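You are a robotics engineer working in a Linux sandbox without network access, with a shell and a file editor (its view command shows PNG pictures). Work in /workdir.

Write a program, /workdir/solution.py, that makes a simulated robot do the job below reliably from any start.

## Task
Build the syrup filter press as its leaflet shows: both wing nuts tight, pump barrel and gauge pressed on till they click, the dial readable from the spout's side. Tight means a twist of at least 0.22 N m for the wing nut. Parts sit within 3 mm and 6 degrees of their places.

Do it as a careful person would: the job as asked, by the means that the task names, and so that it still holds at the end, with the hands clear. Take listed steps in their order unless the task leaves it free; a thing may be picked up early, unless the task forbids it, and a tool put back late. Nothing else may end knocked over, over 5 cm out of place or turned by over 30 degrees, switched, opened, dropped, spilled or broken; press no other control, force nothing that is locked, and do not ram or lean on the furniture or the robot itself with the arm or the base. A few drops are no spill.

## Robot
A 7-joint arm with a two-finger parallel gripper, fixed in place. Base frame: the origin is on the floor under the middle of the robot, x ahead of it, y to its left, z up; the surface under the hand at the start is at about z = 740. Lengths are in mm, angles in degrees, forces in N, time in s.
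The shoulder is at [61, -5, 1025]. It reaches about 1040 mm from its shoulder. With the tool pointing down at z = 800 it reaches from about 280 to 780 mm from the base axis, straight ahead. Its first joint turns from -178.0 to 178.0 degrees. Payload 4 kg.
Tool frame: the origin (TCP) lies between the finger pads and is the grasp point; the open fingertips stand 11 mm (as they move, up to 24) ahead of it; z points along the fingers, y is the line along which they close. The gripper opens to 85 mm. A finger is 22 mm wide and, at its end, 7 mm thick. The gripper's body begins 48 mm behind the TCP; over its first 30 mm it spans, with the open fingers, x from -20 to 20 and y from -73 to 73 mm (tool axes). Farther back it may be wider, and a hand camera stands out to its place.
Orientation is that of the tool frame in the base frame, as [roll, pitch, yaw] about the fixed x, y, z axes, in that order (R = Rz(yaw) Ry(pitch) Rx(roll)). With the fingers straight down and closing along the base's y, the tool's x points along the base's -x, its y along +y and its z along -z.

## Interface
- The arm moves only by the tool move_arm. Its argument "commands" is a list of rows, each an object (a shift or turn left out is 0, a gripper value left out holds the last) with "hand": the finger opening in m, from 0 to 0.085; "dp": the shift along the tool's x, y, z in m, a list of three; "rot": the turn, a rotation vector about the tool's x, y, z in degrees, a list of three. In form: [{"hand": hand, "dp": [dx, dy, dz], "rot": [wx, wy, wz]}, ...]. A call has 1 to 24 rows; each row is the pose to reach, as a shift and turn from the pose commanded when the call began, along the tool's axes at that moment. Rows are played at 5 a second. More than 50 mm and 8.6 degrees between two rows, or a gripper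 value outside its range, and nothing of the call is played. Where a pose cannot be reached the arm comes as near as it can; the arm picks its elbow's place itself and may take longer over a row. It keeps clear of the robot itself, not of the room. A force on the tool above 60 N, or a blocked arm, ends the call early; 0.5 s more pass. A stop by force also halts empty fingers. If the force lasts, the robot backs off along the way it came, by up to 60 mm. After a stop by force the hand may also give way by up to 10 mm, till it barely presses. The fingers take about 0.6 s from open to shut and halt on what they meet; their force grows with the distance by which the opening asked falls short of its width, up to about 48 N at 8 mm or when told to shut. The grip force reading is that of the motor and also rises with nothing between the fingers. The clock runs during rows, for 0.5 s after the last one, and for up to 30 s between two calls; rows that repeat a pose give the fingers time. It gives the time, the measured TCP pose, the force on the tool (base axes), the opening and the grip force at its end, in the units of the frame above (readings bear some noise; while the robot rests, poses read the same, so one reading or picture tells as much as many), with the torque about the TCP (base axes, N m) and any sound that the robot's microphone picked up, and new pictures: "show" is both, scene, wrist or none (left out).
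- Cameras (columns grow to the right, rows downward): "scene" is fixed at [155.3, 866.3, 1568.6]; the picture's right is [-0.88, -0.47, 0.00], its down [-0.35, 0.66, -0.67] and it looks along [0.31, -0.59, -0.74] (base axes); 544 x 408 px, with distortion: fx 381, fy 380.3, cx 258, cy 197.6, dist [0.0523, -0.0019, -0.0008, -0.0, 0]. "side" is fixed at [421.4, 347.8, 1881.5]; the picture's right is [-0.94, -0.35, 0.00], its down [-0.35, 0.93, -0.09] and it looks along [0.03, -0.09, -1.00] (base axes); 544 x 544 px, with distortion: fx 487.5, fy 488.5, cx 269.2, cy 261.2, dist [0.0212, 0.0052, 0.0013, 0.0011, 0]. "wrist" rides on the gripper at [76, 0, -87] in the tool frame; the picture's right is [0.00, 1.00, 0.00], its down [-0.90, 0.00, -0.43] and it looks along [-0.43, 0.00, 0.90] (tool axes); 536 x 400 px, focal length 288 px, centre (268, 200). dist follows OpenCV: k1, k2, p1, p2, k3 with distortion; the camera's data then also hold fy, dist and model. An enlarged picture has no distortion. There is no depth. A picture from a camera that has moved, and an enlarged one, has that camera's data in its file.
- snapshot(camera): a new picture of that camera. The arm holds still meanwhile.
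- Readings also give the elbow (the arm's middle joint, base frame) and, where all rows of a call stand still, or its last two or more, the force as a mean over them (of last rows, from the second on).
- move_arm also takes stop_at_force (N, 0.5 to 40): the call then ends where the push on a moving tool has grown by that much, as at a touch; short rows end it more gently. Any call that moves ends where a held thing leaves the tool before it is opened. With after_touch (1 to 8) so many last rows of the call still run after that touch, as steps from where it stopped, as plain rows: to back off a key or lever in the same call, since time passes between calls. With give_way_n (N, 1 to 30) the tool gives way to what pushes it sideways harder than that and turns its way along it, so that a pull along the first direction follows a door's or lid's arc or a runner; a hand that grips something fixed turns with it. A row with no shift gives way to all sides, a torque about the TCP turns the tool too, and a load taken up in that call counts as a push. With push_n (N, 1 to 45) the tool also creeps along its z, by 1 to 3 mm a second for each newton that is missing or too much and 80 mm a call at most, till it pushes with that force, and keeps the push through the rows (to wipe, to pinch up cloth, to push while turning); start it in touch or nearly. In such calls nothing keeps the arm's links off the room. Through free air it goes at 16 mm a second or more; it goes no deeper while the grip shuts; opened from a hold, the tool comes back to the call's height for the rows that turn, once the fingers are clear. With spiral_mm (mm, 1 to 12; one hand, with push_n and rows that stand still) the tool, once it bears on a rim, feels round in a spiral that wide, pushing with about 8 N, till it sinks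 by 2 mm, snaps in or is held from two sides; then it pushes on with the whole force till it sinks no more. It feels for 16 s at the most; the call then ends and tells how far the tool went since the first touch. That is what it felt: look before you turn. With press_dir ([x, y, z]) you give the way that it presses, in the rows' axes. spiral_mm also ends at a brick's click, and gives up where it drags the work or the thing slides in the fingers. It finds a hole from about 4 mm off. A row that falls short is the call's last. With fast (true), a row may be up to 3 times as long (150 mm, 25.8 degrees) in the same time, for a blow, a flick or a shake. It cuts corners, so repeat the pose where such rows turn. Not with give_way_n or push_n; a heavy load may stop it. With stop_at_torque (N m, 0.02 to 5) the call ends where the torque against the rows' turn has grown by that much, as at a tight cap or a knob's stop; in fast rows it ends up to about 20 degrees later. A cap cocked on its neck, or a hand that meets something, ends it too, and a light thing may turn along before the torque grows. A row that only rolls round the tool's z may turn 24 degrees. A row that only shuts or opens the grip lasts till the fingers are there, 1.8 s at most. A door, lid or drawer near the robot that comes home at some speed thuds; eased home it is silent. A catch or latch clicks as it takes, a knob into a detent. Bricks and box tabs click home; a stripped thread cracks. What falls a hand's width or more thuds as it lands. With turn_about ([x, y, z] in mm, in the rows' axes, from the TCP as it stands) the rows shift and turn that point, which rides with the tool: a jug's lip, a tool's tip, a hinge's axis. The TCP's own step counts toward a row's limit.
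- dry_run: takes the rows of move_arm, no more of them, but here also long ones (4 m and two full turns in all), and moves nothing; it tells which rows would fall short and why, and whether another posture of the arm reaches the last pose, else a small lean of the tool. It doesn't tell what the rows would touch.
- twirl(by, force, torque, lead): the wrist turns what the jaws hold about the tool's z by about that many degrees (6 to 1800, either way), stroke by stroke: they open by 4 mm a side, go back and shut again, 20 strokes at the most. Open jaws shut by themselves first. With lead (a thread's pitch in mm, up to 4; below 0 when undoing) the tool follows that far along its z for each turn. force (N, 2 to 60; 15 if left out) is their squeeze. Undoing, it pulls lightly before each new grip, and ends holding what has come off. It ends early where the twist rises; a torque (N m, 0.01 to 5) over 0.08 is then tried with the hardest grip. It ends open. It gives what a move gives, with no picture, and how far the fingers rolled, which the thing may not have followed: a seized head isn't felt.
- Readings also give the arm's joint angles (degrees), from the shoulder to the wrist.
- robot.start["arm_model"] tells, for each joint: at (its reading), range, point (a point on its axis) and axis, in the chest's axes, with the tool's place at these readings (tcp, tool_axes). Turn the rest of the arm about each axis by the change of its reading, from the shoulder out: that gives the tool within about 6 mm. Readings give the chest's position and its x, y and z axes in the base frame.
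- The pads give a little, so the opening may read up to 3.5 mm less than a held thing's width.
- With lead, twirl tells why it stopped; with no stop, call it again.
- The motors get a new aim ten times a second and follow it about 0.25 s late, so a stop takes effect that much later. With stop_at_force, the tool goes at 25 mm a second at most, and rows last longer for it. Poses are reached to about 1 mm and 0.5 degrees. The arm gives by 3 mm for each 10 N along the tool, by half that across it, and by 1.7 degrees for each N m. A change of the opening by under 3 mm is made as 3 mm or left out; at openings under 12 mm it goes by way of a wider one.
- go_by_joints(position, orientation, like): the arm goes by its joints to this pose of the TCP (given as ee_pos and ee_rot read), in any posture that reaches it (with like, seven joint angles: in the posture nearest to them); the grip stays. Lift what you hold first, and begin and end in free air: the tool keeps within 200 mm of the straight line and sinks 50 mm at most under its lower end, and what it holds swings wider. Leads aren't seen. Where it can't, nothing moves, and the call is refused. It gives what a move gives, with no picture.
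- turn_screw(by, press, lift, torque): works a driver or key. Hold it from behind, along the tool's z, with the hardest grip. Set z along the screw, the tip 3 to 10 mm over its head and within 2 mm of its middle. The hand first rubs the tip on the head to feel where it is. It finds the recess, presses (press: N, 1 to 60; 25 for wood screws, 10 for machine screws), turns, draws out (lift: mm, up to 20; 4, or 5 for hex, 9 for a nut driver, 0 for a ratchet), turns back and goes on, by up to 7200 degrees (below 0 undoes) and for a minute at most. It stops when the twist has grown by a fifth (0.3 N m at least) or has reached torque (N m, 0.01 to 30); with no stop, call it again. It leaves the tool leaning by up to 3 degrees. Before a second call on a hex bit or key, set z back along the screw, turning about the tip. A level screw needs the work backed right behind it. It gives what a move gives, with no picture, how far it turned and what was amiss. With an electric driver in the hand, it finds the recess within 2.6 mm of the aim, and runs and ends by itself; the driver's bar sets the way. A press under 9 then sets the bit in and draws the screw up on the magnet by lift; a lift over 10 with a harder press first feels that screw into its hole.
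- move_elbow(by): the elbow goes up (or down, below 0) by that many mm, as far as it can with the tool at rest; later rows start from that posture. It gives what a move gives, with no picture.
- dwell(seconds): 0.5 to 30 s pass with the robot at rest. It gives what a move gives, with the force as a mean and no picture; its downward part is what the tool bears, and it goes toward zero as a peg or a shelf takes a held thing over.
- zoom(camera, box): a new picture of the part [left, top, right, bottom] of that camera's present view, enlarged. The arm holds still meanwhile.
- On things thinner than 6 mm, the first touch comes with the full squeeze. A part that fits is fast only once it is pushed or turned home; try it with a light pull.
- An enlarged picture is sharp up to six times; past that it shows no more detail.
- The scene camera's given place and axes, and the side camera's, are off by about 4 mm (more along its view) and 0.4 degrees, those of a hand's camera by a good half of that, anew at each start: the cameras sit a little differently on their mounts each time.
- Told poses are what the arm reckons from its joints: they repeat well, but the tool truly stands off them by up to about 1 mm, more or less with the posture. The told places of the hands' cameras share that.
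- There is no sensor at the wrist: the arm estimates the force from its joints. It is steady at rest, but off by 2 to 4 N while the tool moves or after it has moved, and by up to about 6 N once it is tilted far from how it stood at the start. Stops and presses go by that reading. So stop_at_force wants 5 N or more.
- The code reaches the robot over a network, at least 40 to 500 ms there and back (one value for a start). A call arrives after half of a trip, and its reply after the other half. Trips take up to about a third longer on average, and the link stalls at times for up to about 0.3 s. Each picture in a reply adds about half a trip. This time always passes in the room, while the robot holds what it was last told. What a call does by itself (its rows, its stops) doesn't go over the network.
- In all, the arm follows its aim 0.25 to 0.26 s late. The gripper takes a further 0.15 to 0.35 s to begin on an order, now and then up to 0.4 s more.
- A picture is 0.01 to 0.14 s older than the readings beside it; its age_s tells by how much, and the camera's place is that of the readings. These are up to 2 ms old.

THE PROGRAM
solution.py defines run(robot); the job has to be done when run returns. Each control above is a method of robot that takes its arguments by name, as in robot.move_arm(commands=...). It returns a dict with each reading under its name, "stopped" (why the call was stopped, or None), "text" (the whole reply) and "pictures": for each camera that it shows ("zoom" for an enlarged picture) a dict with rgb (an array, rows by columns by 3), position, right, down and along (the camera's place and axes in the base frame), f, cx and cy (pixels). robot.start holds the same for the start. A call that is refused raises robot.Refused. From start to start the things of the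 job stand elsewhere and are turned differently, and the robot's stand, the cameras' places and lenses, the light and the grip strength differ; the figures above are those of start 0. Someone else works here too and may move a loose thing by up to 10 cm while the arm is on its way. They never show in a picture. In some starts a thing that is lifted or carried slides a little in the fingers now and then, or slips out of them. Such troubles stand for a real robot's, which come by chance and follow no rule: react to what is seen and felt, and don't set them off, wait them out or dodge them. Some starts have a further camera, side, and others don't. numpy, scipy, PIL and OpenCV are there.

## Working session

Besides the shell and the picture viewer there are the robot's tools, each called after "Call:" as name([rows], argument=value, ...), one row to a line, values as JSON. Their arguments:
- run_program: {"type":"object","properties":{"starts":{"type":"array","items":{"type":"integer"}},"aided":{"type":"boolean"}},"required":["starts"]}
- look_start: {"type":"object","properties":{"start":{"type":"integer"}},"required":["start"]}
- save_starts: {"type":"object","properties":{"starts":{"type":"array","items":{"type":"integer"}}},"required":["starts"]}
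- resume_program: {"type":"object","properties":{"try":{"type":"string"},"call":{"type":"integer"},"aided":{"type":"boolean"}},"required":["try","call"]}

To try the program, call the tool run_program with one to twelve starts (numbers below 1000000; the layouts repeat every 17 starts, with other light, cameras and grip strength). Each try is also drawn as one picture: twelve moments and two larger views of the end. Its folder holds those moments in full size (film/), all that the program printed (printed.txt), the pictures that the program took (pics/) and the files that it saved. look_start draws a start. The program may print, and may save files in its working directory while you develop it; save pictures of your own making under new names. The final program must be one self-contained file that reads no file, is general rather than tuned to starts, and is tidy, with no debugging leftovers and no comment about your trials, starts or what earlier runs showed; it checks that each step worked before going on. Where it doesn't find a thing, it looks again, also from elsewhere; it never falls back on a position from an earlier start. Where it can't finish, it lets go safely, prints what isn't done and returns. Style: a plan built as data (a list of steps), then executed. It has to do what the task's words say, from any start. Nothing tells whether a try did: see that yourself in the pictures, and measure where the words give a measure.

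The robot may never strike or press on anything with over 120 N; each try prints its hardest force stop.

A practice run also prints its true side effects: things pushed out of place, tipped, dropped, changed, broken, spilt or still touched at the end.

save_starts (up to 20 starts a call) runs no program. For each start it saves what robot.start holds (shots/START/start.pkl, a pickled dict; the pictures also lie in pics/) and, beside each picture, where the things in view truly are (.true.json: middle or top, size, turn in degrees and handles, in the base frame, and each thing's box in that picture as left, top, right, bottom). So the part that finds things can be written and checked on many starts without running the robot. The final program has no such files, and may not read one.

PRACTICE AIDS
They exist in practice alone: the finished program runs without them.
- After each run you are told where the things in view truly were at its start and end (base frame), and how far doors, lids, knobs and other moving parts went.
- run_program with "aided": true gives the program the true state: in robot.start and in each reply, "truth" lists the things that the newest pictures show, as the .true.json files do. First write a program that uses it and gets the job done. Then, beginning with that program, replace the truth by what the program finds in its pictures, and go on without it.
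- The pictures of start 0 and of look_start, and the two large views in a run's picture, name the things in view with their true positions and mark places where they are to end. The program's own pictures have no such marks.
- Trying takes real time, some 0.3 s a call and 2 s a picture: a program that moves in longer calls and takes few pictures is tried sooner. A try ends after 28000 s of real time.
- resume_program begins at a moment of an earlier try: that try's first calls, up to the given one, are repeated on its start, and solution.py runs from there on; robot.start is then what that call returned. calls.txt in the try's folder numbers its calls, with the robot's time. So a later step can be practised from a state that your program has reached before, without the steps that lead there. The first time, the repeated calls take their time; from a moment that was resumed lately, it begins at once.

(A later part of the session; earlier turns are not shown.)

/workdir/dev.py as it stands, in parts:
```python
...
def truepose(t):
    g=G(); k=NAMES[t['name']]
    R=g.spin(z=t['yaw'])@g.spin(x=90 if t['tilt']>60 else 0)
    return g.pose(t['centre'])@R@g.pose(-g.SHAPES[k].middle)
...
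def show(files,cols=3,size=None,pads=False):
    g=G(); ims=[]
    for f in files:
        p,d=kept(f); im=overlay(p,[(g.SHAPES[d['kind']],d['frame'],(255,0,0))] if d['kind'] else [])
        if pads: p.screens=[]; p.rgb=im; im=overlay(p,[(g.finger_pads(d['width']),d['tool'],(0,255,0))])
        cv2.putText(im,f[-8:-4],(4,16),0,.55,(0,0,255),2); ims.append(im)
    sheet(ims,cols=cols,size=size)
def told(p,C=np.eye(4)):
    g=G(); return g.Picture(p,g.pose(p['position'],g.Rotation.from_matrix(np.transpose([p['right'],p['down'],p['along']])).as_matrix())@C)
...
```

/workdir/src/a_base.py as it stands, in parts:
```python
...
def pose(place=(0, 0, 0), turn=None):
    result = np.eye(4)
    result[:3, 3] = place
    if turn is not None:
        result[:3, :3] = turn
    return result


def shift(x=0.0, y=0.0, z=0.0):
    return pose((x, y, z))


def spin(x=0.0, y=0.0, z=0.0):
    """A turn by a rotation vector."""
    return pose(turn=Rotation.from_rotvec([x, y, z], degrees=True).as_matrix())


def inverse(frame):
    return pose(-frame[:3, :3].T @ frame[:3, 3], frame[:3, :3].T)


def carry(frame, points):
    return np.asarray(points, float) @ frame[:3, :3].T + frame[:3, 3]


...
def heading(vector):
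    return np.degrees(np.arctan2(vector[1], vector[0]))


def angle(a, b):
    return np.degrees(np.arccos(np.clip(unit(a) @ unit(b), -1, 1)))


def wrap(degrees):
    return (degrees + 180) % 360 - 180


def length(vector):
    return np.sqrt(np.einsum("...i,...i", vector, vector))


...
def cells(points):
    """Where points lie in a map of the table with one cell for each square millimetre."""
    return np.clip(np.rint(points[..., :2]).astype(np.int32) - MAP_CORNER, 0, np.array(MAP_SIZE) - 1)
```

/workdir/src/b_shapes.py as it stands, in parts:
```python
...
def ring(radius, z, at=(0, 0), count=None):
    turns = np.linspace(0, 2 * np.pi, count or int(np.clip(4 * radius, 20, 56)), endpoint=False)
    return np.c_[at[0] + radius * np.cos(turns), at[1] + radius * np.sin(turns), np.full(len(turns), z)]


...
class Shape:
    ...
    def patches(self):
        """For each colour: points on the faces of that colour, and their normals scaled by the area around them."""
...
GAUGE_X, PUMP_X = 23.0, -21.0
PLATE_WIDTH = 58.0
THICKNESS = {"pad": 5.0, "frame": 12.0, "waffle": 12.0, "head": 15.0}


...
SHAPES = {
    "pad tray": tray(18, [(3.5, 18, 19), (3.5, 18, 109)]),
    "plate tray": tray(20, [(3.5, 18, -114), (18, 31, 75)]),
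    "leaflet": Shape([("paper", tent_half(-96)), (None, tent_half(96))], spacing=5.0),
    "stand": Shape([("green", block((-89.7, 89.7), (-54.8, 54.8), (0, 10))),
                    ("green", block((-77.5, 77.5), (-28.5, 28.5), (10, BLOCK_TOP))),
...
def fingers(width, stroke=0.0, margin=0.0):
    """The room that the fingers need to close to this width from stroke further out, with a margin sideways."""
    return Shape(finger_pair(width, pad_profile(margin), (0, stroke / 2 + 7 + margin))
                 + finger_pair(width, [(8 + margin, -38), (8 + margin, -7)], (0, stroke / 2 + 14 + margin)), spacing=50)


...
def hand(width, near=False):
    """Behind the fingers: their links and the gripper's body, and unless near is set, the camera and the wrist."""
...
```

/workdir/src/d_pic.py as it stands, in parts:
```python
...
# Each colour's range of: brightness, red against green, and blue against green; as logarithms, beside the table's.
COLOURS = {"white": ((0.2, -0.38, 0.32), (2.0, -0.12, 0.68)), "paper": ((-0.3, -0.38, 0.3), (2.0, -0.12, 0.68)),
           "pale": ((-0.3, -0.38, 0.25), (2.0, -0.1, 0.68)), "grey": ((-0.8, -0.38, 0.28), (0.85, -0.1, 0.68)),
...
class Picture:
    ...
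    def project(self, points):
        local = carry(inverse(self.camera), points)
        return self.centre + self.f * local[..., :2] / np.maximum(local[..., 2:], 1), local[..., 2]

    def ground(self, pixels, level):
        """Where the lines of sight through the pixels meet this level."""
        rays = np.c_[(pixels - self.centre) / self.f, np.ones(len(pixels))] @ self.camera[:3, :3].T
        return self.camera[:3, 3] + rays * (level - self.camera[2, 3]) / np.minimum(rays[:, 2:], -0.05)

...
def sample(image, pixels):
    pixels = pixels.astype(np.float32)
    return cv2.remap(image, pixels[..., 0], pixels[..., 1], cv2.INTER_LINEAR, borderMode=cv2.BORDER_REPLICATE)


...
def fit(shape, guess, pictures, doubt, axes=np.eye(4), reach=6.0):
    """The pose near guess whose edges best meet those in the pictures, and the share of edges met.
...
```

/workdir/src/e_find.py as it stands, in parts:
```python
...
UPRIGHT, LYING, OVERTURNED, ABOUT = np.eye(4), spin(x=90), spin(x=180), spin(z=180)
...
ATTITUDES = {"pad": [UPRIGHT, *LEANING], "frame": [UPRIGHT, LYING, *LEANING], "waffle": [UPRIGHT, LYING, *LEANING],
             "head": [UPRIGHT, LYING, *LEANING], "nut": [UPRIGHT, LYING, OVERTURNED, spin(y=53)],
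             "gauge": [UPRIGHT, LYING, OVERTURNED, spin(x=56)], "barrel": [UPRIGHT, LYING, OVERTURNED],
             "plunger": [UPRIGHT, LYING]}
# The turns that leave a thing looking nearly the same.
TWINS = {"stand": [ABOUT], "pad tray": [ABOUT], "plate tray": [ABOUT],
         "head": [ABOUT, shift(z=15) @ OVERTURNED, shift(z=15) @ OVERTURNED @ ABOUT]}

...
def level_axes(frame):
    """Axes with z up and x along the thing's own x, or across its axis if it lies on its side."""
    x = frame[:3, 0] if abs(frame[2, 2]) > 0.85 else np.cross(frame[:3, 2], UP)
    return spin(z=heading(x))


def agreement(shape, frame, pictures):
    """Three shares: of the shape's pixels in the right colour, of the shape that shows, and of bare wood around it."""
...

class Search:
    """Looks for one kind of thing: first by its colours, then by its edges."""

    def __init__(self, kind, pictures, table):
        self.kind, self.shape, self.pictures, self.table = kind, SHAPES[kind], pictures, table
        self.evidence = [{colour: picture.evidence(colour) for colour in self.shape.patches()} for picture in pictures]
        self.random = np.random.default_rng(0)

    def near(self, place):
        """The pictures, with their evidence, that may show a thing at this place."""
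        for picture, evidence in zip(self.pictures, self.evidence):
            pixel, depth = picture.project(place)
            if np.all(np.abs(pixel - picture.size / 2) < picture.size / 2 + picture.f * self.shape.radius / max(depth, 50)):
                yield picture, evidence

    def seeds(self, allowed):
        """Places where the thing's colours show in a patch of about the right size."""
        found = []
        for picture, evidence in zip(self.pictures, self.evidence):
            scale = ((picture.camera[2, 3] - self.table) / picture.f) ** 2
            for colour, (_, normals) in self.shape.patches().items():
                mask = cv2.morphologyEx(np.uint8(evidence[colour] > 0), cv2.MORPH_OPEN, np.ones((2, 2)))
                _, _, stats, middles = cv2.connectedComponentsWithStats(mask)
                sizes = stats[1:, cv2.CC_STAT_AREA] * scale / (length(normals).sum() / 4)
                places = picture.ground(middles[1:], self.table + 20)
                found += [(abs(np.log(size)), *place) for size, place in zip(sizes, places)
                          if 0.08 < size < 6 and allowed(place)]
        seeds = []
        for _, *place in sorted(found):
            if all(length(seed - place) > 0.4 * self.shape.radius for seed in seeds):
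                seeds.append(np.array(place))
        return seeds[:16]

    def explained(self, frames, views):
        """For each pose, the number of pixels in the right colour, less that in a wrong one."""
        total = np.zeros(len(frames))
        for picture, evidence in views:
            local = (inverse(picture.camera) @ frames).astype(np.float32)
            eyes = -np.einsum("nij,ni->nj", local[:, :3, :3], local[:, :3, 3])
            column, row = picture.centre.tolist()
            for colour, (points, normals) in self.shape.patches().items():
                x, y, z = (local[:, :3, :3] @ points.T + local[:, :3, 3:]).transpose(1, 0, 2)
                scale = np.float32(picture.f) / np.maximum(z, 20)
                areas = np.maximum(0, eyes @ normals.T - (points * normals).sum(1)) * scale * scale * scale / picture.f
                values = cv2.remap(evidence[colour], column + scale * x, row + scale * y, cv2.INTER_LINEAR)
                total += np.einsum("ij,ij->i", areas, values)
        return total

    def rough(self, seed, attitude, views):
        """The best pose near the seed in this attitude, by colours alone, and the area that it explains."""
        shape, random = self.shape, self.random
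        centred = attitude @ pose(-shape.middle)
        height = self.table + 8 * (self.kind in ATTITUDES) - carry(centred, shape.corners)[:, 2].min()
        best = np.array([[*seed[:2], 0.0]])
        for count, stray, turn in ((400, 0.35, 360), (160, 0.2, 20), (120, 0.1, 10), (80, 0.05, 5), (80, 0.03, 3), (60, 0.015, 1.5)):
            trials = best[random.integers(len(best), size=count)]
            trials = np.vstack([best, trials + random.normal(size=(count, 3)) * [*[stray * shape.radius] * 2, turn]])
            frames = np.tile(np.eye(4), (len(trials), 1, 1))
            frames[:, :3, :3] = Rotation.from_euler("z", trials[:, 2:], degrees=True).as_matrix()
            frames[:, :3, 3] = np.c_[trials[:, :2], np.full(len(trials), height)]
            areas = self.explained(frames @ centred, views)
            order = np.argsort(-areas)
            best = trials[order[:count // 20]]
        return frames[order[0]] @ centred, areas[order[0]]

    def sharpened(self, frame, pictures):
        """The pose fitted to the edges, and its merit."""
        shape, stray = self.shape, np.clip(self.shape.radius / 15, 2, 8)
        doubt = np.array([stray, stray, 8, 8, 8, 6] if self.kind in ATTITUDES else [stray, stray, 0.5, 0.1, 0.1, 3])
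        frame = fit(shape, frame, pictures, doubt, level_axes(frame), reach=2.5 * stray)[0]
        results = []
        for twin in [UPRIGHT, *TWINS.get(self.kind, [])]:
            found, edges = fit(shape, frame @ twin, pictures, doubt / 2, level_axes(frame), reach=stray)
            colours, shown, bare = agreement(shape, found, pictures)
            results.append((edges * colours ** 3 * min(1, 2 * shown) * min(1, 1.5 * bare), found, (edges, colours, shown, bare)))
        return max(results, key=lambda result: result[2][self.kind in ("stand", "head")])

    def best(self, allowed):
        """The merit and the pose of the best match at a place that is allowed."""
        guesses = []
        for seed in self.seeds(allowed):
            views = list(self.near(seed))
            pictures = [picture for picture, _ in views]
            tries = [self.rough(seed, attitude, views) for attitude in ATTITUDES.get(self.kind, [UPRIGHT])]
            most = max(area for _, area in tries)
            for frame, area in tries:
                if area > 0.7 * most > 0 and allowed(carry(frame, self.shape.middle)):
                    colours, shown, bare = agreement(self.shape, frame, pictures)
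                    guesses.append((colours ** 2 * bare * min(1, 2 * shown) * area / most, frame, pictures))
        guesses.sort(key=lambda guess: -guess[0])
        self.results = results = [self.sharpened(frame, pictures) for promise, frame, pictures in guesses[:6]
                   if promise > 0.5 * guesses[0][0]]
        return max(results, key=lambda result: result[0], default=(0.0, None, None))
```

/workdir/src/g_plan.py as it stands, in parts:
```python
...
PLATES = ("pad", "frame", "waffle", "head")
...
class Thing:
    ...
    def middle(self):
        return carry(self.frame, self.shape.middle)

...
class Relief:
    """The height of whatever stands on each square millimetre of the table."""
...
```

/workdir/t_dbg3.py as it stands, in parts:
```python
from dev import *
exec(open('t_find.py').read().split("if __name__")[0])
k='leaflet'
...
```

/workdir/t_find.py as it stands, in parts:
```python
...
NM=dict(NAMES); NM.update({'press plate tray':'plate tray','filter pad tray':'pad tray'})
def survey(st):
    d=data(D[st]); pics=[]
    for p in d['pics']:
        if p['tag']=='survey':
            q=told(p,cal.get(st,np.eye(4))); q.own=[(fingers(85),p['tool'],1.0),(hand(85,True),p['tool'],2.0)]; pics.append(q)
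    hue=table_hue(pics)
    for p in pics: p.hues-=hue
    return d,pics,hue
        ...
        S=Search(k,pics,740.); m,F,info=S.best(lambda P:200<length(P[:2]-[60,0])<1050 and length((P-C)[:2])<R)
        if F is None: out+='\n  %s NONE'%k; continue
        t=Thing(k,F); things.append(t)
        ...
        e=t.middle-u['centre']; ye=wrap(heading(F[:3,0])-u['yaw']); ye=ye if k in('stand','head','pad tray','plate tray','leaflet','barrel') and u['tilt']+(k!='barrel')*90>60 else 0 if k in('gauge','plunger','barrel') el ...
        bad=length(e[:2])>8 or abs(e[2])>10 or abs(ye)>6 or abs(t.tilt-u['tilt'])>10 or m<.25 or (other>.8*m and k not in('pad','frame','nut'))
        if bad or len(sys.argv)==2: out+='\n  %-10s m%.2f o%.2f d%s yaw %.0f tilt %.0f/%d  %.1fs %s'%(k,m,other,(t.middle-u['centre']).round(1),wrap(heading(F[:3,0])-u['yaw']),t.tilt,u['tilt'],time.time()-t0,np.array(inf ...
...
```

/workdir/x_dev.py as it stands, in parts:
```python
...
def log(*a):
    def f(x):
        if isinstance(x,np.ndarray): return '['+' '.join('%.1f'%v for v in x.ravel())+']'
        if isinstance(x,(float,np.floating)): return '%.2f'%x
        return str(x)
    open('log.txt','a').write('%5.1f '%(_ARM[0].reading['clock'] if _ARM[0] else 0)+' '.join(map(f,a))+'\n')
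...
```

View /workdir/v/m.png

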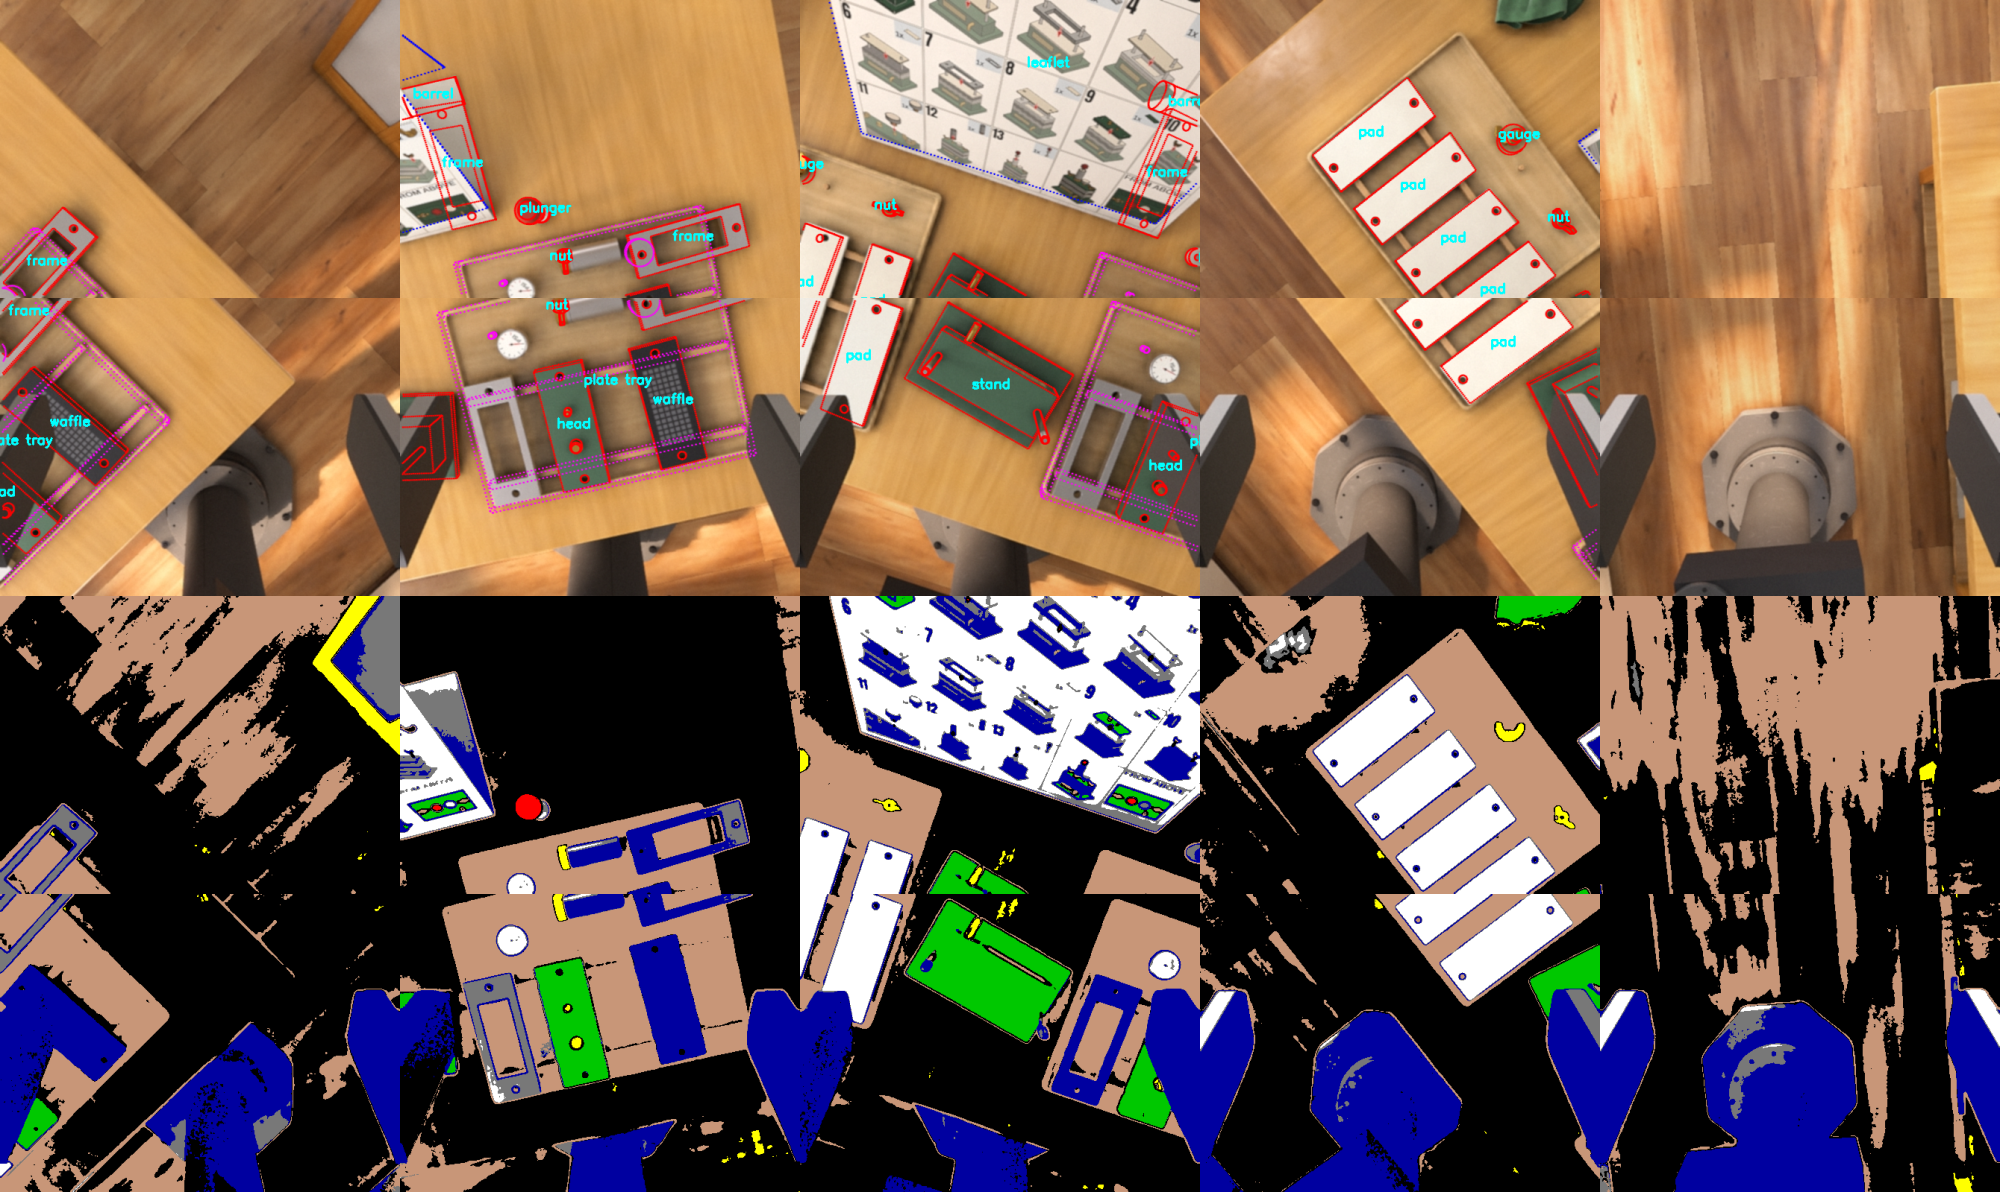

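```bash
cd /workdir && python3 - <<'EOF'
s=open('src/d_pic.py').read()
s=s.replace('"paper": ((-0.3, -0.38, 0.3), (2.0, -0.12, 0.68))','"paper": ((-3.0, -0.8, 0.24), (2.0, -0.13, 0.75))')
open('src/d_pic.py','w').write(s)
s=open('src/e_find.py').read()
a=s.index('class Search:')
s=s[:a]+'''class Search:
    """Looks for one kind of thing: first by its colours, then by its edges."""

    def __init__(self, kind, pictures, table):
        self.kind, self.shape, self.pictures, self.table = kind, SHAPES[kind], pictures, table
        self.random, self.evidence = np.random.default_rng(0), {}
        for picture in pictures:
            for colour, (_, normals) in self.shape.patches().items():
                blur = 0.4 * np.sqrt(length(normals).mean()) / self.pixel_size(picture)
                self.evidence[picture, colour] = cv2.GaussianBlur(picture.evidence(colour), (0, 0), blur)

    def pixel_size(self, picture):
        return (picture.camera[2, 3] - self.table) / picture.f

    def near(self, place):
        """The pictures that may show a thing at this place."""
        return [picture for picture in self.pictures
                if np.all(np.abs(picture.project(place)[0] - picture.size / 2)
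                          < picture.size / 2 + self.shape.radius / self.pixel_size(picture))]

    def blobs(self, allowed):
        """Patches of the thing's colours of about the right size, as (colour, picture, pixel, place)."""
        found = []
        for (picture, colour), evidence in self.evidence.items():
            _, _, stats, middles = cv2.connectedComponentsWithStats(np.uint8(evidence > 0.2))
            expected = length(self.shape.patches()[colour][1]).sum() / 4
            sizes = stats[1:, cv2.CC_STAT_AREA] * self.pixel_size(picture) ** 2 / expected
            found += [(abs(np.log(size)), colour, picture, pixel, place)
                      for size, pixel, place in zip(sizes, middles[1:], picture.ground(middles[1:], self.table + 20))
                      if 0.08 < size < 6 and allowed(place)]
        kept = []
        for _, colour, *blob in sorted(found, key=lambda blob: blob[0]):
            others = [other[3] for other in kept if other[0] == colour]
            if len(others) < 12 and all(length(other - blob[2]) > 0.4 * self.shape.radius for other in others):
                kept.append((colour, *blob))
        return kept

    def explained(self, frames, pictures):
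        """For each pose, the number of pixels in the right colour, less that in a wrong one."""
        total = np.zeros(len(frames))
        for picture in pictures:
            local = (inverse(picture.camera) @ frames).astype(np.float32)
            eyes = -np.einsum("nij,ni->nj", local[:, :3, :3], local[:, :3, 3])
            column, row = picture.centre.tolist()
            for colour, (points, normals) in self.shape.patches().items():
                x, y, z = (local[:, :3, :3] @ points.T + local[:, :3, 3:]).transpose(1, 0, 2)
                scale = np.float32(picture.f) / np.maximum(z, 20)
                areas = np.maximum(0, eyes @ normals.T - (points * normals).sum(1)) * scale * scale * scale / picture.f
                values = cv2.remap(self.evidence[picture, colour], column + scale * x, row + scale * y, cv2.INTER_LINEAR)
                total += np.einsum("ij,ij->i", areas, values)
        return total

    def rough(self, colour, picture, pixel, attitude, pictures):
        """The best pose in this attitude with that colour near the pixel, by colours alone, and what it explains."""
        shape, random = self.shape, self.random
        points, normals = shape.patches()[colour]
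        centred = attitude @ pose(-np.average(points, 0, np.maximum(1e-6, normals @ attitude[2, :3])))
        height = self.table + 8 * (self.kind in ATTITUDES) - carry(centred, shape.corners)[:, 2].min()
        best = np.array([[*picture.ground(pixel[None], height)[0, :2], 0.0]])
        for count, stray, turn in ((300, 0.2, 360), (160, 0.2, 20), (120, 0.1, 10), (80, 0.05, 5), (60, 0.02, 2)):
            trials = best[random.integers(len(best), size=count)]
            trials = np.vstack([best, trials + random.normal(size=(count, 3)) * [*[stray * shape.radius] * 2, turn]])
            frames = np.tile(np.eye(4), (len(trials), 1, 1))
            frames[:, :3, :3] = Rotation.from_euler("z", trials[:, 2:], degrees=True).as_matrix()
            frames[:, :3, 3] = np.c_[trials[:, :2], np.full(len(trials), height)]
            areas = self.explained(frames @ centred, pictures)
            order = np.argsort(-areas)
            best = trials[order[:count // 20]]
        return frames[order[0]] @ centred, areas[order[0]]

    def guesses(self, allowed):
        """Rough poses that the colours suggest, the most promising first."""
        found = []
        for colour, picture, pixel, place in self.blobs(allowed):
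            pictures = self.near(place)
            tries = [self.rough(colour, picture, pixel, attitude, pictures)
                     for attitude in ATTITUDES.get(self.kind, [UPRIGHT])]
            most = max(area for _, area in tries)
            found += [(likeness(self.shape, frame, pictures) * area / most, frame) for frame, area in tries
                      if area > 0.6 * most > 0 and allowed(carry(frame, self.shape.middle))]
        found.sort(key=lambda guess: -guess[0])
        return [frame for promise, frame in found[:8] if promise > 0.25 * found[0][0]]

    def sharpened(self, frame):
        """The pose fitted to the edges, after its merit."""
        shape, stray = self.shape, np.clip(self.shape.radius / 15, 2, 8)
        pictures, axes = self.near(carry(frame, shape.middle)), level_axes(frame)
        doubt = np.array([stray, stray, 6, 6, 6, 6] if self.kind in ATTITUDES else [stray, stray, 0.5, 0.1, 0.1, 3])
        frame = fit(shape, frame, pictures, doubt, axes, reach=2.5 * stray)[0]
        frame = max((frame @ twin for twin in [UPRIGHT, *TWINS.get(self.kind, [])]),
                    key=lambda twin: agreement(shape, twin, pictures)[0])
        frame, edges = fit(shape, frame, pictures, doubt / 2, axes, reach=stray)
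        return edges * likeness(shape, frame, pictures), frame, (edges, *agreement(shape, frame, pictures))

    def best(self, guesses):
        """The merit and the pose of the best of these guesses."""
        self.results = [self.sharpened(frame) for frame in guesses]
        return max(self.results, key=lambda result: result[0], default=(0.0, None, None))
'''
s=s.replace('''class Search:''','''def likeness(shape, frame, pictures):
    colours, shown, bare = agreement(shape, frame, pictures)
    return colours ** 3 * min(1, 1.25 * shown) ** 2 * min(1, 1.25 * bare)


class Search:''')
s=s.replace('''TWINS = {"stand": [ABOUT], "pad tray": [ABOUT], "plate tray": [ABOUT],
         "head":''','''TWINS = {"stand": [ABOUT], "head":''')
open('src/e_find.py','w').write(s)
s=open('t_find.py').read()
a=s.index("        C,R=("); b=s.index("        if F is None")
s=s[:a]+'''        S=Search(k,pics,740.); R=Relief([t for t in things if t.kind=='leaflet'],740.)
        if 'tray' in k:
            G_=np.array([pose([*t.middle[:2],740])@spin(z=heading(t.frame[:3,0])+y)@shift(x,42) for t in things if t.kind in(PLATES[:1] if k=='pad tray' else PLATES[1:]) for y in(90,-90) for x in(-132,-44,44,132)])
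            G_=G_[np.argsort(-S.explained(G_,S.pictures))[:4]]
        else: G_=S.guesses(lambda P:200<length(P[:2]-[60,0])<1050 and (not things or length((P-things[0].middle)[:2])<750) and R.coarse[tuple(cells(P))]<760)
        m,F,info=S.best(G_)
'''+s[b:]
open('t_find.py','w').write(s)
EOF
export OMP_NUM_THREADS=1; python3 t_find.py 0 1 3 5 6 7 > v/a.txt & python3 t_find.py 8 9 10 11 13 14 15 > v/b.txt; wait; cat v/a.txt v/b.txt | grep -v total;  grep total v/a.txt | tr '\n' ' '
```

```text
0 [ 5.08  0.26 -0.46]
  nut        m0.37 o0.00 d[ 2.2 -2.   4.6] yaw 175 tilt 55/0  0.4s [0.57 0.87 1.   1.  ] 
1 [ 4.94  0.29 -0.56]
  plate tray m0.19 o0.00 d[ 0.3 -0.9  5.5] yaw -0 tilt 0/0  3.5s [0.4  0.91 0.64 1.  ] 
3 [ 4.93  0.22 -0.45]
  pad        m0.85 o0.74 d[-0.1  0.2  4.1] yaw -180 tilt 11/0  2.5s [0.86 1.   1.   1.  ]
  leaflet    m0.14 o0.04 d[ 3.2 -1.3 -0.5] yaw -0 tilt 0/0  2.6s [0.82 0.99 0.33 0.99]
  pad tray   m0.10 o0.00 d[-69.6  71.2  -0.6] yaw 0 tilt 0/0  1.8s [0.2  0.88 0.69 0.9 ] 
5 [ 4.92  0.24 -0.48] 
6 [ 4.95  0.25 -0.5 ]
  leaflet    m0.41 o0.00 d[ 9.2  2.2 -0.5] yaw 0 tilt 0/0  2.5s [0.43 0.99 0.78 0.84]
  barrel     m0.20 o0.08 d[ 4.9  0.1 -2. ] yaw 147 tilt 1/0  3.4s [0.63 0.68 1.   0.98] 
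7 [ 4.68  0.26 -0.47]
  gauge      m0.64 o0.34 d[-3.3 -3.4  1.9] yaw -169 tilt 11/0  1.6s [0.64 1.   1.   1.  ]
  nut        m0.43 o0.03 d[-3.  -6.2 11.9] yaw -44 tilt 54/92  1.2s [0.47 0.97 1.   0.96]
  pad tray   m0.09 o0.00 d[-67.7  63.8   0.1] yaw -0 tilt 0/0  1.0s [0.27 0.89 0.55 1.  ] 
8 [ 4.92  0.29 -0.5 ]
  pad        m0.68 o0.06 d[ -5.2   0.8 -12.3] yaw 179 tilt 6/0  1.1s [0.68 1.   1.   0.99]
  pad tray   m0.08 o0.00 d[-68.   67.6  -0.1] yaw 0 tilt 0/0  1.8s [0.22 0.92 0.54 0.99] 
9 [ 4.86  0.25 -0.49]
  plunger    m0.12 o0.00 d[ 27.7 -23.1 -33.5] yaw 29 tilt 86/0  0.9s [0.29 0.73 1.   0.88]
  pad tray   m0.17 o0.00 d[-65.5  62.3  -0. ] yaw 0 tilt 0/0  1.9s [0.24 0.92 0.76 1.  ] 
10 [ 5.2   0.24 -0.48]
  plunger    m0.14 o0.00 d[ 27.3   7.7 -31. ] yaw -91 tilt 101/0  2.4s [0.33 0.75 1.   0.83] 
11 [ 5.09  0.27 -0.5 ]
  pad        m0.70 o0.66 d[ 0.2  0.3 -0.1] yaw 180 tilt 10/0  2.4s [0.71 1.   1.   0.96]
  head       m0.18 o0.09 d[-1.4 -2.1  2.5] yaw -0 tilt 1/0  2.7s [0.7  0.89 0.48 0.98]
  frame      m0.16 o0.08 d[-1.1 -2.3  0.6] yaw 0 tilt 2/0  2.3s [0.64 0.9  0.47 1.  ] 
13 [ 5.07  0.25 -0.49]
  pad        m0.66 o0.00 d[ 2.3  0.2 11.4] yaw 0 tilt 7/0  3.0s [0.68 0.99 1.   0.97]
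  waffle     m0.49 o0.12 d[ 3.3  1.6 -0.4] yaw -180 tilt 27/7  3.2s [0.52 0.98 1.   0.85] 
14 [ 5.06  0.3  -0.53]
  pad        m0.79 o0.51 d[ 3.2  3.5 15. ] yaw 0 tilt 12/0  2.3s [0.79 1.   1.   1.  ]
  pad tray   m0.10 o0.00 d[ 7.7 93.8 -0.4] yaw 0 tilt 0/0  2.1s [0.27 0.77 0.7  0.98] 
15 [ 4.79  0.26 -0.48]
  plunger    m0.15 o0.11 d[-35.9  17.4 -39.4] yaw 109 tilt 94/0  1.7s [0.27 0.89 1.   0.66]
  gauge      m0.61 o0.28 d[ 0.4 -2.7  4.6] yaw -127 tilt 11/0  1.7s [0.61 1.   1.   1.  ] 
 total 50  total 45  total 41  total 49  total 52  total 39 
```

```bash
cd /workdir && python3 - <<'EOF'
s=open('src/e_find.py').read()
a=s.index("        for picture in pictures:\n            for colour, (_, normals) in self.shape.patches().items():\n                blur"); b=s.index("    def pixel_size")
s=s[:a]+'''        for picture in pictures:
            maps = {colour: picture.evidence(colour) for colour in self.shape.patches()}
            floor = np.minimum(0, np.max(list(maps.values()), axis=0))  # one of its colours may hide another
            for colour, (_, normals) in self.shape.patches().items():
                blur = 0.4 * np.sqrt(length(normals).mean()) / self.pixel_size(picture)
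                self.evidence[picture, colour] = cv2.GaussianBlur(np.maximum(maps[colour], floor), (0, 0), blur)

'''+s[b:]
s=s.replace('''class Search:''','''def tray_guesses(plates, table):
    """The tray poses that put the most of these plates into its slots."""
    frames = np.array([pose([*plate.middle[:2], table]) @ spin(z=heading(plate.frame[:3, 0]) + turn) @ shift(slot, 42)
                       for plate in plates for turn in (90, -90) for slot in (-132, -44, 44, 132)])
    corners = frames[:, :2] @ np.array([[170, 130, 0, 1], [-170, 130, 0, 1]]).T
    same = np.abs(corners[:, None] - corners).max((2, 3)) < 25
    distinct = ~np.tril(same, -1).any(1)
    return frames[distinct & (same.sum(1) >= same.sum(1).max() - 1)]


class Search:''')
open('src/e_find.py','w').write(s)
s=open('t_find.py').read()
a=s.index("            G_=np.array([pose"); b=s.index("        else: G_=")
s=s[:a]+'''            G_=tray_guesses([t for t in things if t.kind in(PLATES[:1] if k=='pad tray' else PLATES[1:])],740.)
            G_=G_[np.argsort(-S.explained(G_,S.pictures))[:6]]
'''+s[b:]
s=s.replace("or m<.25 or","or m<.15 or").replace("abs(e[2])>10","abs(e[2])>16").replace("abs(t.tilt-u['tilt'])>10","abs(t.tilt-u['tilt'])>15")
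open('t_find.py','w').write(s)
EOF
export OMP_NUM_THREADS=1; python3 t_find.py 0 1 3 5 6 7 > v/a.txt & python3 t_find.py 8 9 10 11 13 14 15 > v/b.txt; wait; cat v/a.txt v/b.txt | grep -v total;  grep total v/a.txt | tr '\n' ' '
```

```text
0 [ 5.08  0.26 -0.46]
  nut        m0.37 o0.00 d[ 2.2 -2.   4.6] yaw 175 tilt 55/0  0.4s [0.57 0.87 1.   1.  ] 
1 [ 4.94  0.29 -0.56] 
3 [ 4.93  0.22 -0.45]
  leaflet    m0.14 o0.04 d[ 3.2 -1.3 -0.5] yaw -0 tilt 0/0  2.9s [0.82 0.99 0.33 0.99] 
5 [ 4.92  0.24 -0.48] 
6 [ 4.95  0.25 -0.5 ]
  leaflet    m0.41 o0.00 d[ 9.2  2.2 -0.5] yaw 0 tilt 0/0  3.1s [0.43 0.99 0.78 0.84] 
7 [ 4.68  0.26 -0.47]
  nut        m0.43 o0.03 d[-3.  -6.2 11.9] yaw -44 tilt 54/92  1.5s [0.47 0.97 1.   0.96] 
8 [ 4.92  0.29 -0.5 ] 
9 [ 4.86  0.25 -0.49] 
10 [ 5.2   0.24 -0.48] 
11 [ 5.09  0.27 -0.5 ] 
13 [ 5.07  0.25 -0.49]
  waffle     m0.49 o0.12 d[ 3.3  1.6 -0.4] yaw -180 tilt 27/7  3.7s [0.52 0.98 1.   0.85] 
14 [ 5.06  0.3  -0.53] 
15 [ 4.79  0.26 -0.48] 
 total 57  total 52  total 47  total 58  total 66  total 53 
```

```bash
cd /workdir && python3 - <<'EOF'
s=open('src/e_find.py').read()
s=s.replace('''def tray_guesses(''','''def dial_up(frame, picture):
    """The gauge's pose turned about its axis as its red needle shows; None if the needle does not show."""
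    turns = np.arange(0, 360, 1.0)
    spokes = np.array([ring(radius, 29.2, count=360) for radius in np.arange(5, 11.5, 0.5)])
    redness = sample(picture.hues, picture.project(carry(frame, spokes))[0])[..., 1]
    redness = np.median(redness - np.median(redness), axis=0)
    offsets = wrap(turns - turns[redness.argmax()])
    weights = np.maximum(0, redness - redness.max() / 3) * (np.abs(offsets) < 20)
    if redness.max() > 0.12 and angle(frame[:3, 2], picture.camera[:3, 3] - frame[:3, 3]) < 65:
        return frame @ spin(z=turns[redness.argmax()] + np.average(offsets, weights=weights) - NEEDLE)
    return None


def tray_guesses(''')
open('src/e_find.py','w').write(s)
s=open('src/b_shapes.py').read()
s=s.replace("PLATE_WIDTH = 58.0\n","PLATE_WIDTH = 58.0\nNEEDLE = 225.0  # where the gauge's needle points when the dial reads from -y\n")
open('src/b_shapes.py','w').write(s)
EOF
cat > t_near.py <<'EOF'
from dev import *
exec(open('t_find.py').read().split("if __name__")[0])
for st in map(int,sys.argv[1:]):
    d,pics,hue=survey(st); out=''
    for p in d['pics']:
        if not isinstance(p['tag'],tuple): continue
        k=NM[p['tag'][0]]; u=[u for u in d['truth'] if list(u['centre'])==list(p['tag'][1])][0]
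        q=told(p,cal.get(st,np.eye(4))); q.hues-=hue; q.screens=[(fingers(85),p['tool'],1.0),(hand(85,True),p['tool'],2.0)]
        q.screens+=[(SHAPES[NM[v['name']]],truepose(v),.8) for v in d['truth'] if v is not u and 'tray' not in v['name']]
        S=Search(k,[q],740.); m,F,info=S.best(S.guesses(lambda P:length((P-u['centre'])[:2])<120))
        if F is None: print(st,k,'NONE'); continue
        if k=='gauge': F=dial_up(F,q)
        t=Thing(k,F); ye=wrap(heading(F[:3,0])-u['yaw']); ye=ye if k in('stand','head','gauge') else 0 if k=='plunger' or k=='barrel' and u['tilt']<60 else wrap(2*ye)/2
        ot=max([0]+[mm for mm,FF,_ in S.results if abs(Thing(k,FF).tilt-t.tilt)>25])
        print(st,k,'%.2f'%m,'%.2f'%ot,*(t.middle-u['centre']).round(1),'%.1f'%ye,'%.1f'%(t.tilt-u['tilt']),*np.round(info,2),u['tilt'])
EOF
cat > t_sum.py <<'EOF'
import sys,numpy as np
np.set_printoptions(precision=2,suppress=True,linewidth=170)
R={}
for l in sys.stdin:
    w=l.split()
    if 'NONE' in l or len(w)<14: print(l.strip()); continue
    v=np.array(w[2:],float); R.setdefault(w[1],[]).append(v)
    if v[0]<.3 or v[1]>.85*v[0] or np.abs(v[2:4]).max()>3.5 or abs(v[4])>5 or abs(v[5])>4 or abs(v[6])>6: print(l.strip())
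for k,v in R.items():
    v=np.array(v); print('%-8s'%k,len(v),'merit',np.percentile(v[:,0],[0,50]),'med',np.median(v[:,2:7],0),'sd',1.48*np.median(np.abs(v[:,2:7]-np.median(v[:,2:7],0)),0),'min info',v[:,7:11].min(0))
EOF
export OMP_NUM_THREADS=1; python3 t_near.py 1 3 5 7 8 > v/a.txt & python3 t_near.py 9 10 11 14 15 > v/b.txt; wait; cat v/a.txt v/b.txt | python3 t_sum.py
```

```text
5 stand 0.68 0.00 -3.6 -0.6 0.6 -0.5 0.2 0.71 0.98 1.0 1.0 0
8 nut 0.62 0.00 -0.3 -0.4 -5.1 0.5 0.6 0.68 0.97 1.0 0.99 90
14 stand 0.57 0.00 2.0 4.6 -0.4 0.0 0.0 0.59 0.99 1.0 1.0 0
frame    20 merit [0.61 0.84] med [-0.15 -0.1  -0.05 -0.05  0.2 ] sd [1.04 0.89 0.3  0.37 0.52] min info [0.61 0.97 1.   0.97]
waffle   10 merit [0.8  0.84] med [-0.15 -0.5  -1.95 -0.05  0.7 ] sd [2.07 0.37 0.37 0.37 0.15] min info [0.8  1.   1.   0.95]
plunger  10 merit [0.54 0.66] med [-0.95 -0.45 -0.6   0.    0.2 ] sd [2.44 0.89 1.04 0.   0.15] min info [0.58 0.97 1.   0.99]
head     10 merit [0.66 0.76] med [-0.25 -0.2   1.85 -0.1   0.65] sd [1.33 0.74 0.3  0.3  0.22] min info [0.67 1.   0.99 0.83]
barrel   10 merit [0.31 0.45] med [-0.2  -0.25 -0.1   0.4   0.25] sd [1.7  1.33 1.04 0.37 1.41] min info [0.57 0.78 0.98 0.98]
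gauge    10 merit [0.66 0.71] med [ 0.05 -0.35  0.3  -0.2   0.3 ] sd [1.92 1.11 0.52 0.59 0.15] min info [0.78 0.95 1.   1.  ]
stand    28 merit [0.49 0.66] med [-0.65 -0.05  0.15  0.2   0.1 ] sd [1.92 0.96 0.37 0.3  0.  ] min info [0.57 0.95 1.   0.97]
nut      20 merit [0.58 0.68] med [ 0.1  -0.4  -2.5   0.1   0.55] sd [1.11 1.18 2.07 0.44 0.67] min info [0.67 0.92 1.   0.9 ]
pad      20 merit [0.73 0.9 ] med [0.   0.55 1.5  0.   0.5 ] sd [1.18 1.26 0.44 0.15 0.3 ] min info [0.76 0.99 1.   0.97]
```

```bash
cd /workdir && cat runs/011_start5/log.txt | cut -c1-220 | head -30; grep -n "twirl" runs/011_start5/solution.py | cut -c1-260 | tail -4; cat runs/013_start5/log.txt | cut -c1-160 | sed -n 28,60p
```

```text
348.5 rolled [83.4 30.0 42.7 103.3 -22.9 55.0 -67.6] [-0.8 -1.2 -10.5 10.1] [-0.5 -0.1 0.1]
353.6 back [10.5 60.4 -89.3 101.3 62.8 84.5 33.5] [-0.3 0.4 -9.6 -170.0]
425.7 twirl [-1.9 1.2 -14.2 -119.6] [98.9 45.1 75.4 103.7 -45.9 68.8 -175.5] (['fingers rolled: 1030.0\nstrokes: 6'], None) [-0.3 0.4 2.6] 56.40
425.7 0.78 [-2.1 1.2 -13.7] [-0.1 2.1 -120.9]
488.0 twirl [-2.4 1.3 -17.0 -119.2] [98.5 44.9 74.6 104.0 -46.0 68.0 -174.9] (['fingers rolled: 720.0\nstrokes: 5'], None) [-2.2 0.4 0.1] 55.10
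488.0 0.75 [-2.2 1.0 -16.1] [-0.3 2.1 -120.0]
539.8 twirl [-0.8 -0.1 -17.6 29.2] [74.2 28.2 28.7 103.3 -14.7 51.9 -56.5] (['fingers rolled: 373.0\nstrokes: 5\nstopped: the twist at the wrist rose to the torque asked for'], 'the twist at the wrist rose to the torque 
539.8 0.74 [-0.2 -1.2 -17.5] [-0.4 -0.0 29.1]
539.8 CHECKPOINT nut_tight 258
543.6 -57.10 [16.0 -15.0 19.0] 38.00
545.6 -57.80 [5.0 -31.0 40.0] 38.00
547.6 -58.60 [5.0 -18.0 41.0] 38.00
549.9 -59.00 [-10.0 -21.0 11.0]
945:        r=arm.call('twirl',by=1800,force=15,torque=0.35,lead=1.25); log('twirl',where(),arm.joints,tail(r),arm.force,arm.width)
597.4 open tool -174.6 nut -152.8 0.77 861.61 0.01 30.00 0.10 [-1.7 0.0 0.7]
598.9 sight stand 0.73 [0.9 0.5 0.0] [0.1 0.0 0.2]
598.9 ===== gauge
609.9 sight gauge 0.82 [-0.1 0.0 -0.1] [0.1 -0.1 -0.1]
611.8 sight gauge 0.74 [-0.1 0.2 0.2] [0.1 0.1 -0.0]
616.3 at grip None [0.1 -0.4 0.1] [-1.5 0.1 1.8]
618.1 gripped 36.00 49.70 [-0.3 -0.5 1.3]
624.8 sight stand 0.86 [-0.8 0.5 0.2] [0.0 0.1 -0.1]
624.8 held gauge 0.87 [-1.1 -0.0 -0.3] [-0.3 -0.2 -0.0]
624.8 sight head 0.75 [0.6 0.6 -1.3] [0.4 -1.0 0.2]
624.8 head [1.3 -0.4 106.1] [0.2 -0.2 0.4]
627.0 over [0.2 0.5 25.2 -0.1 0.3 0.1]
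628.3 over [-0.3 0.4 16.5 -0.1 0.3 0.1]
630.4 enter TOUCH [0.1 -0.5 9.2 -0.0 0.4 0.1] [-1.4 -1.3 0.9]
630.4 CHECKPOINT gauge 340
632.8 sight gauge 0.54 [3.5 0.5 -1.3] [0.2 -0.9 -0.1]
632.8 loose [21.4 1.3 128.8] [0.4 1.2 0.0]
637.2 TOUCH [0.1 -0.8 2.0]
638.8 push 10 [0.2 -0.3 1.9] [-1.4 -2.7 9.8] 23.10
640.4 push 15 [0.3 -0.3 1.8] [-2.1 -3.9 14.9] 23.80
642.0 push 20 [0.6 0.0 1.8] [-3.1 -5.2 20.4] 23.80
643.5 push 25 [0.6 0.1 1.8] [-3.8 -6.2 25.6] 24.10
645.7    HEARD snap
645.7 push 30 [0.9 2.5 1.0] [-6.0 -1.6 28.4] 20.10
648.3 sight gauge 0.59 [0.1 0.1 -1.1] [0.4 -0.7 0.0]
648.3 end [21.3 1.3 127.7] [0.6 2.0 0.1]
648.3 ===== barrel
```

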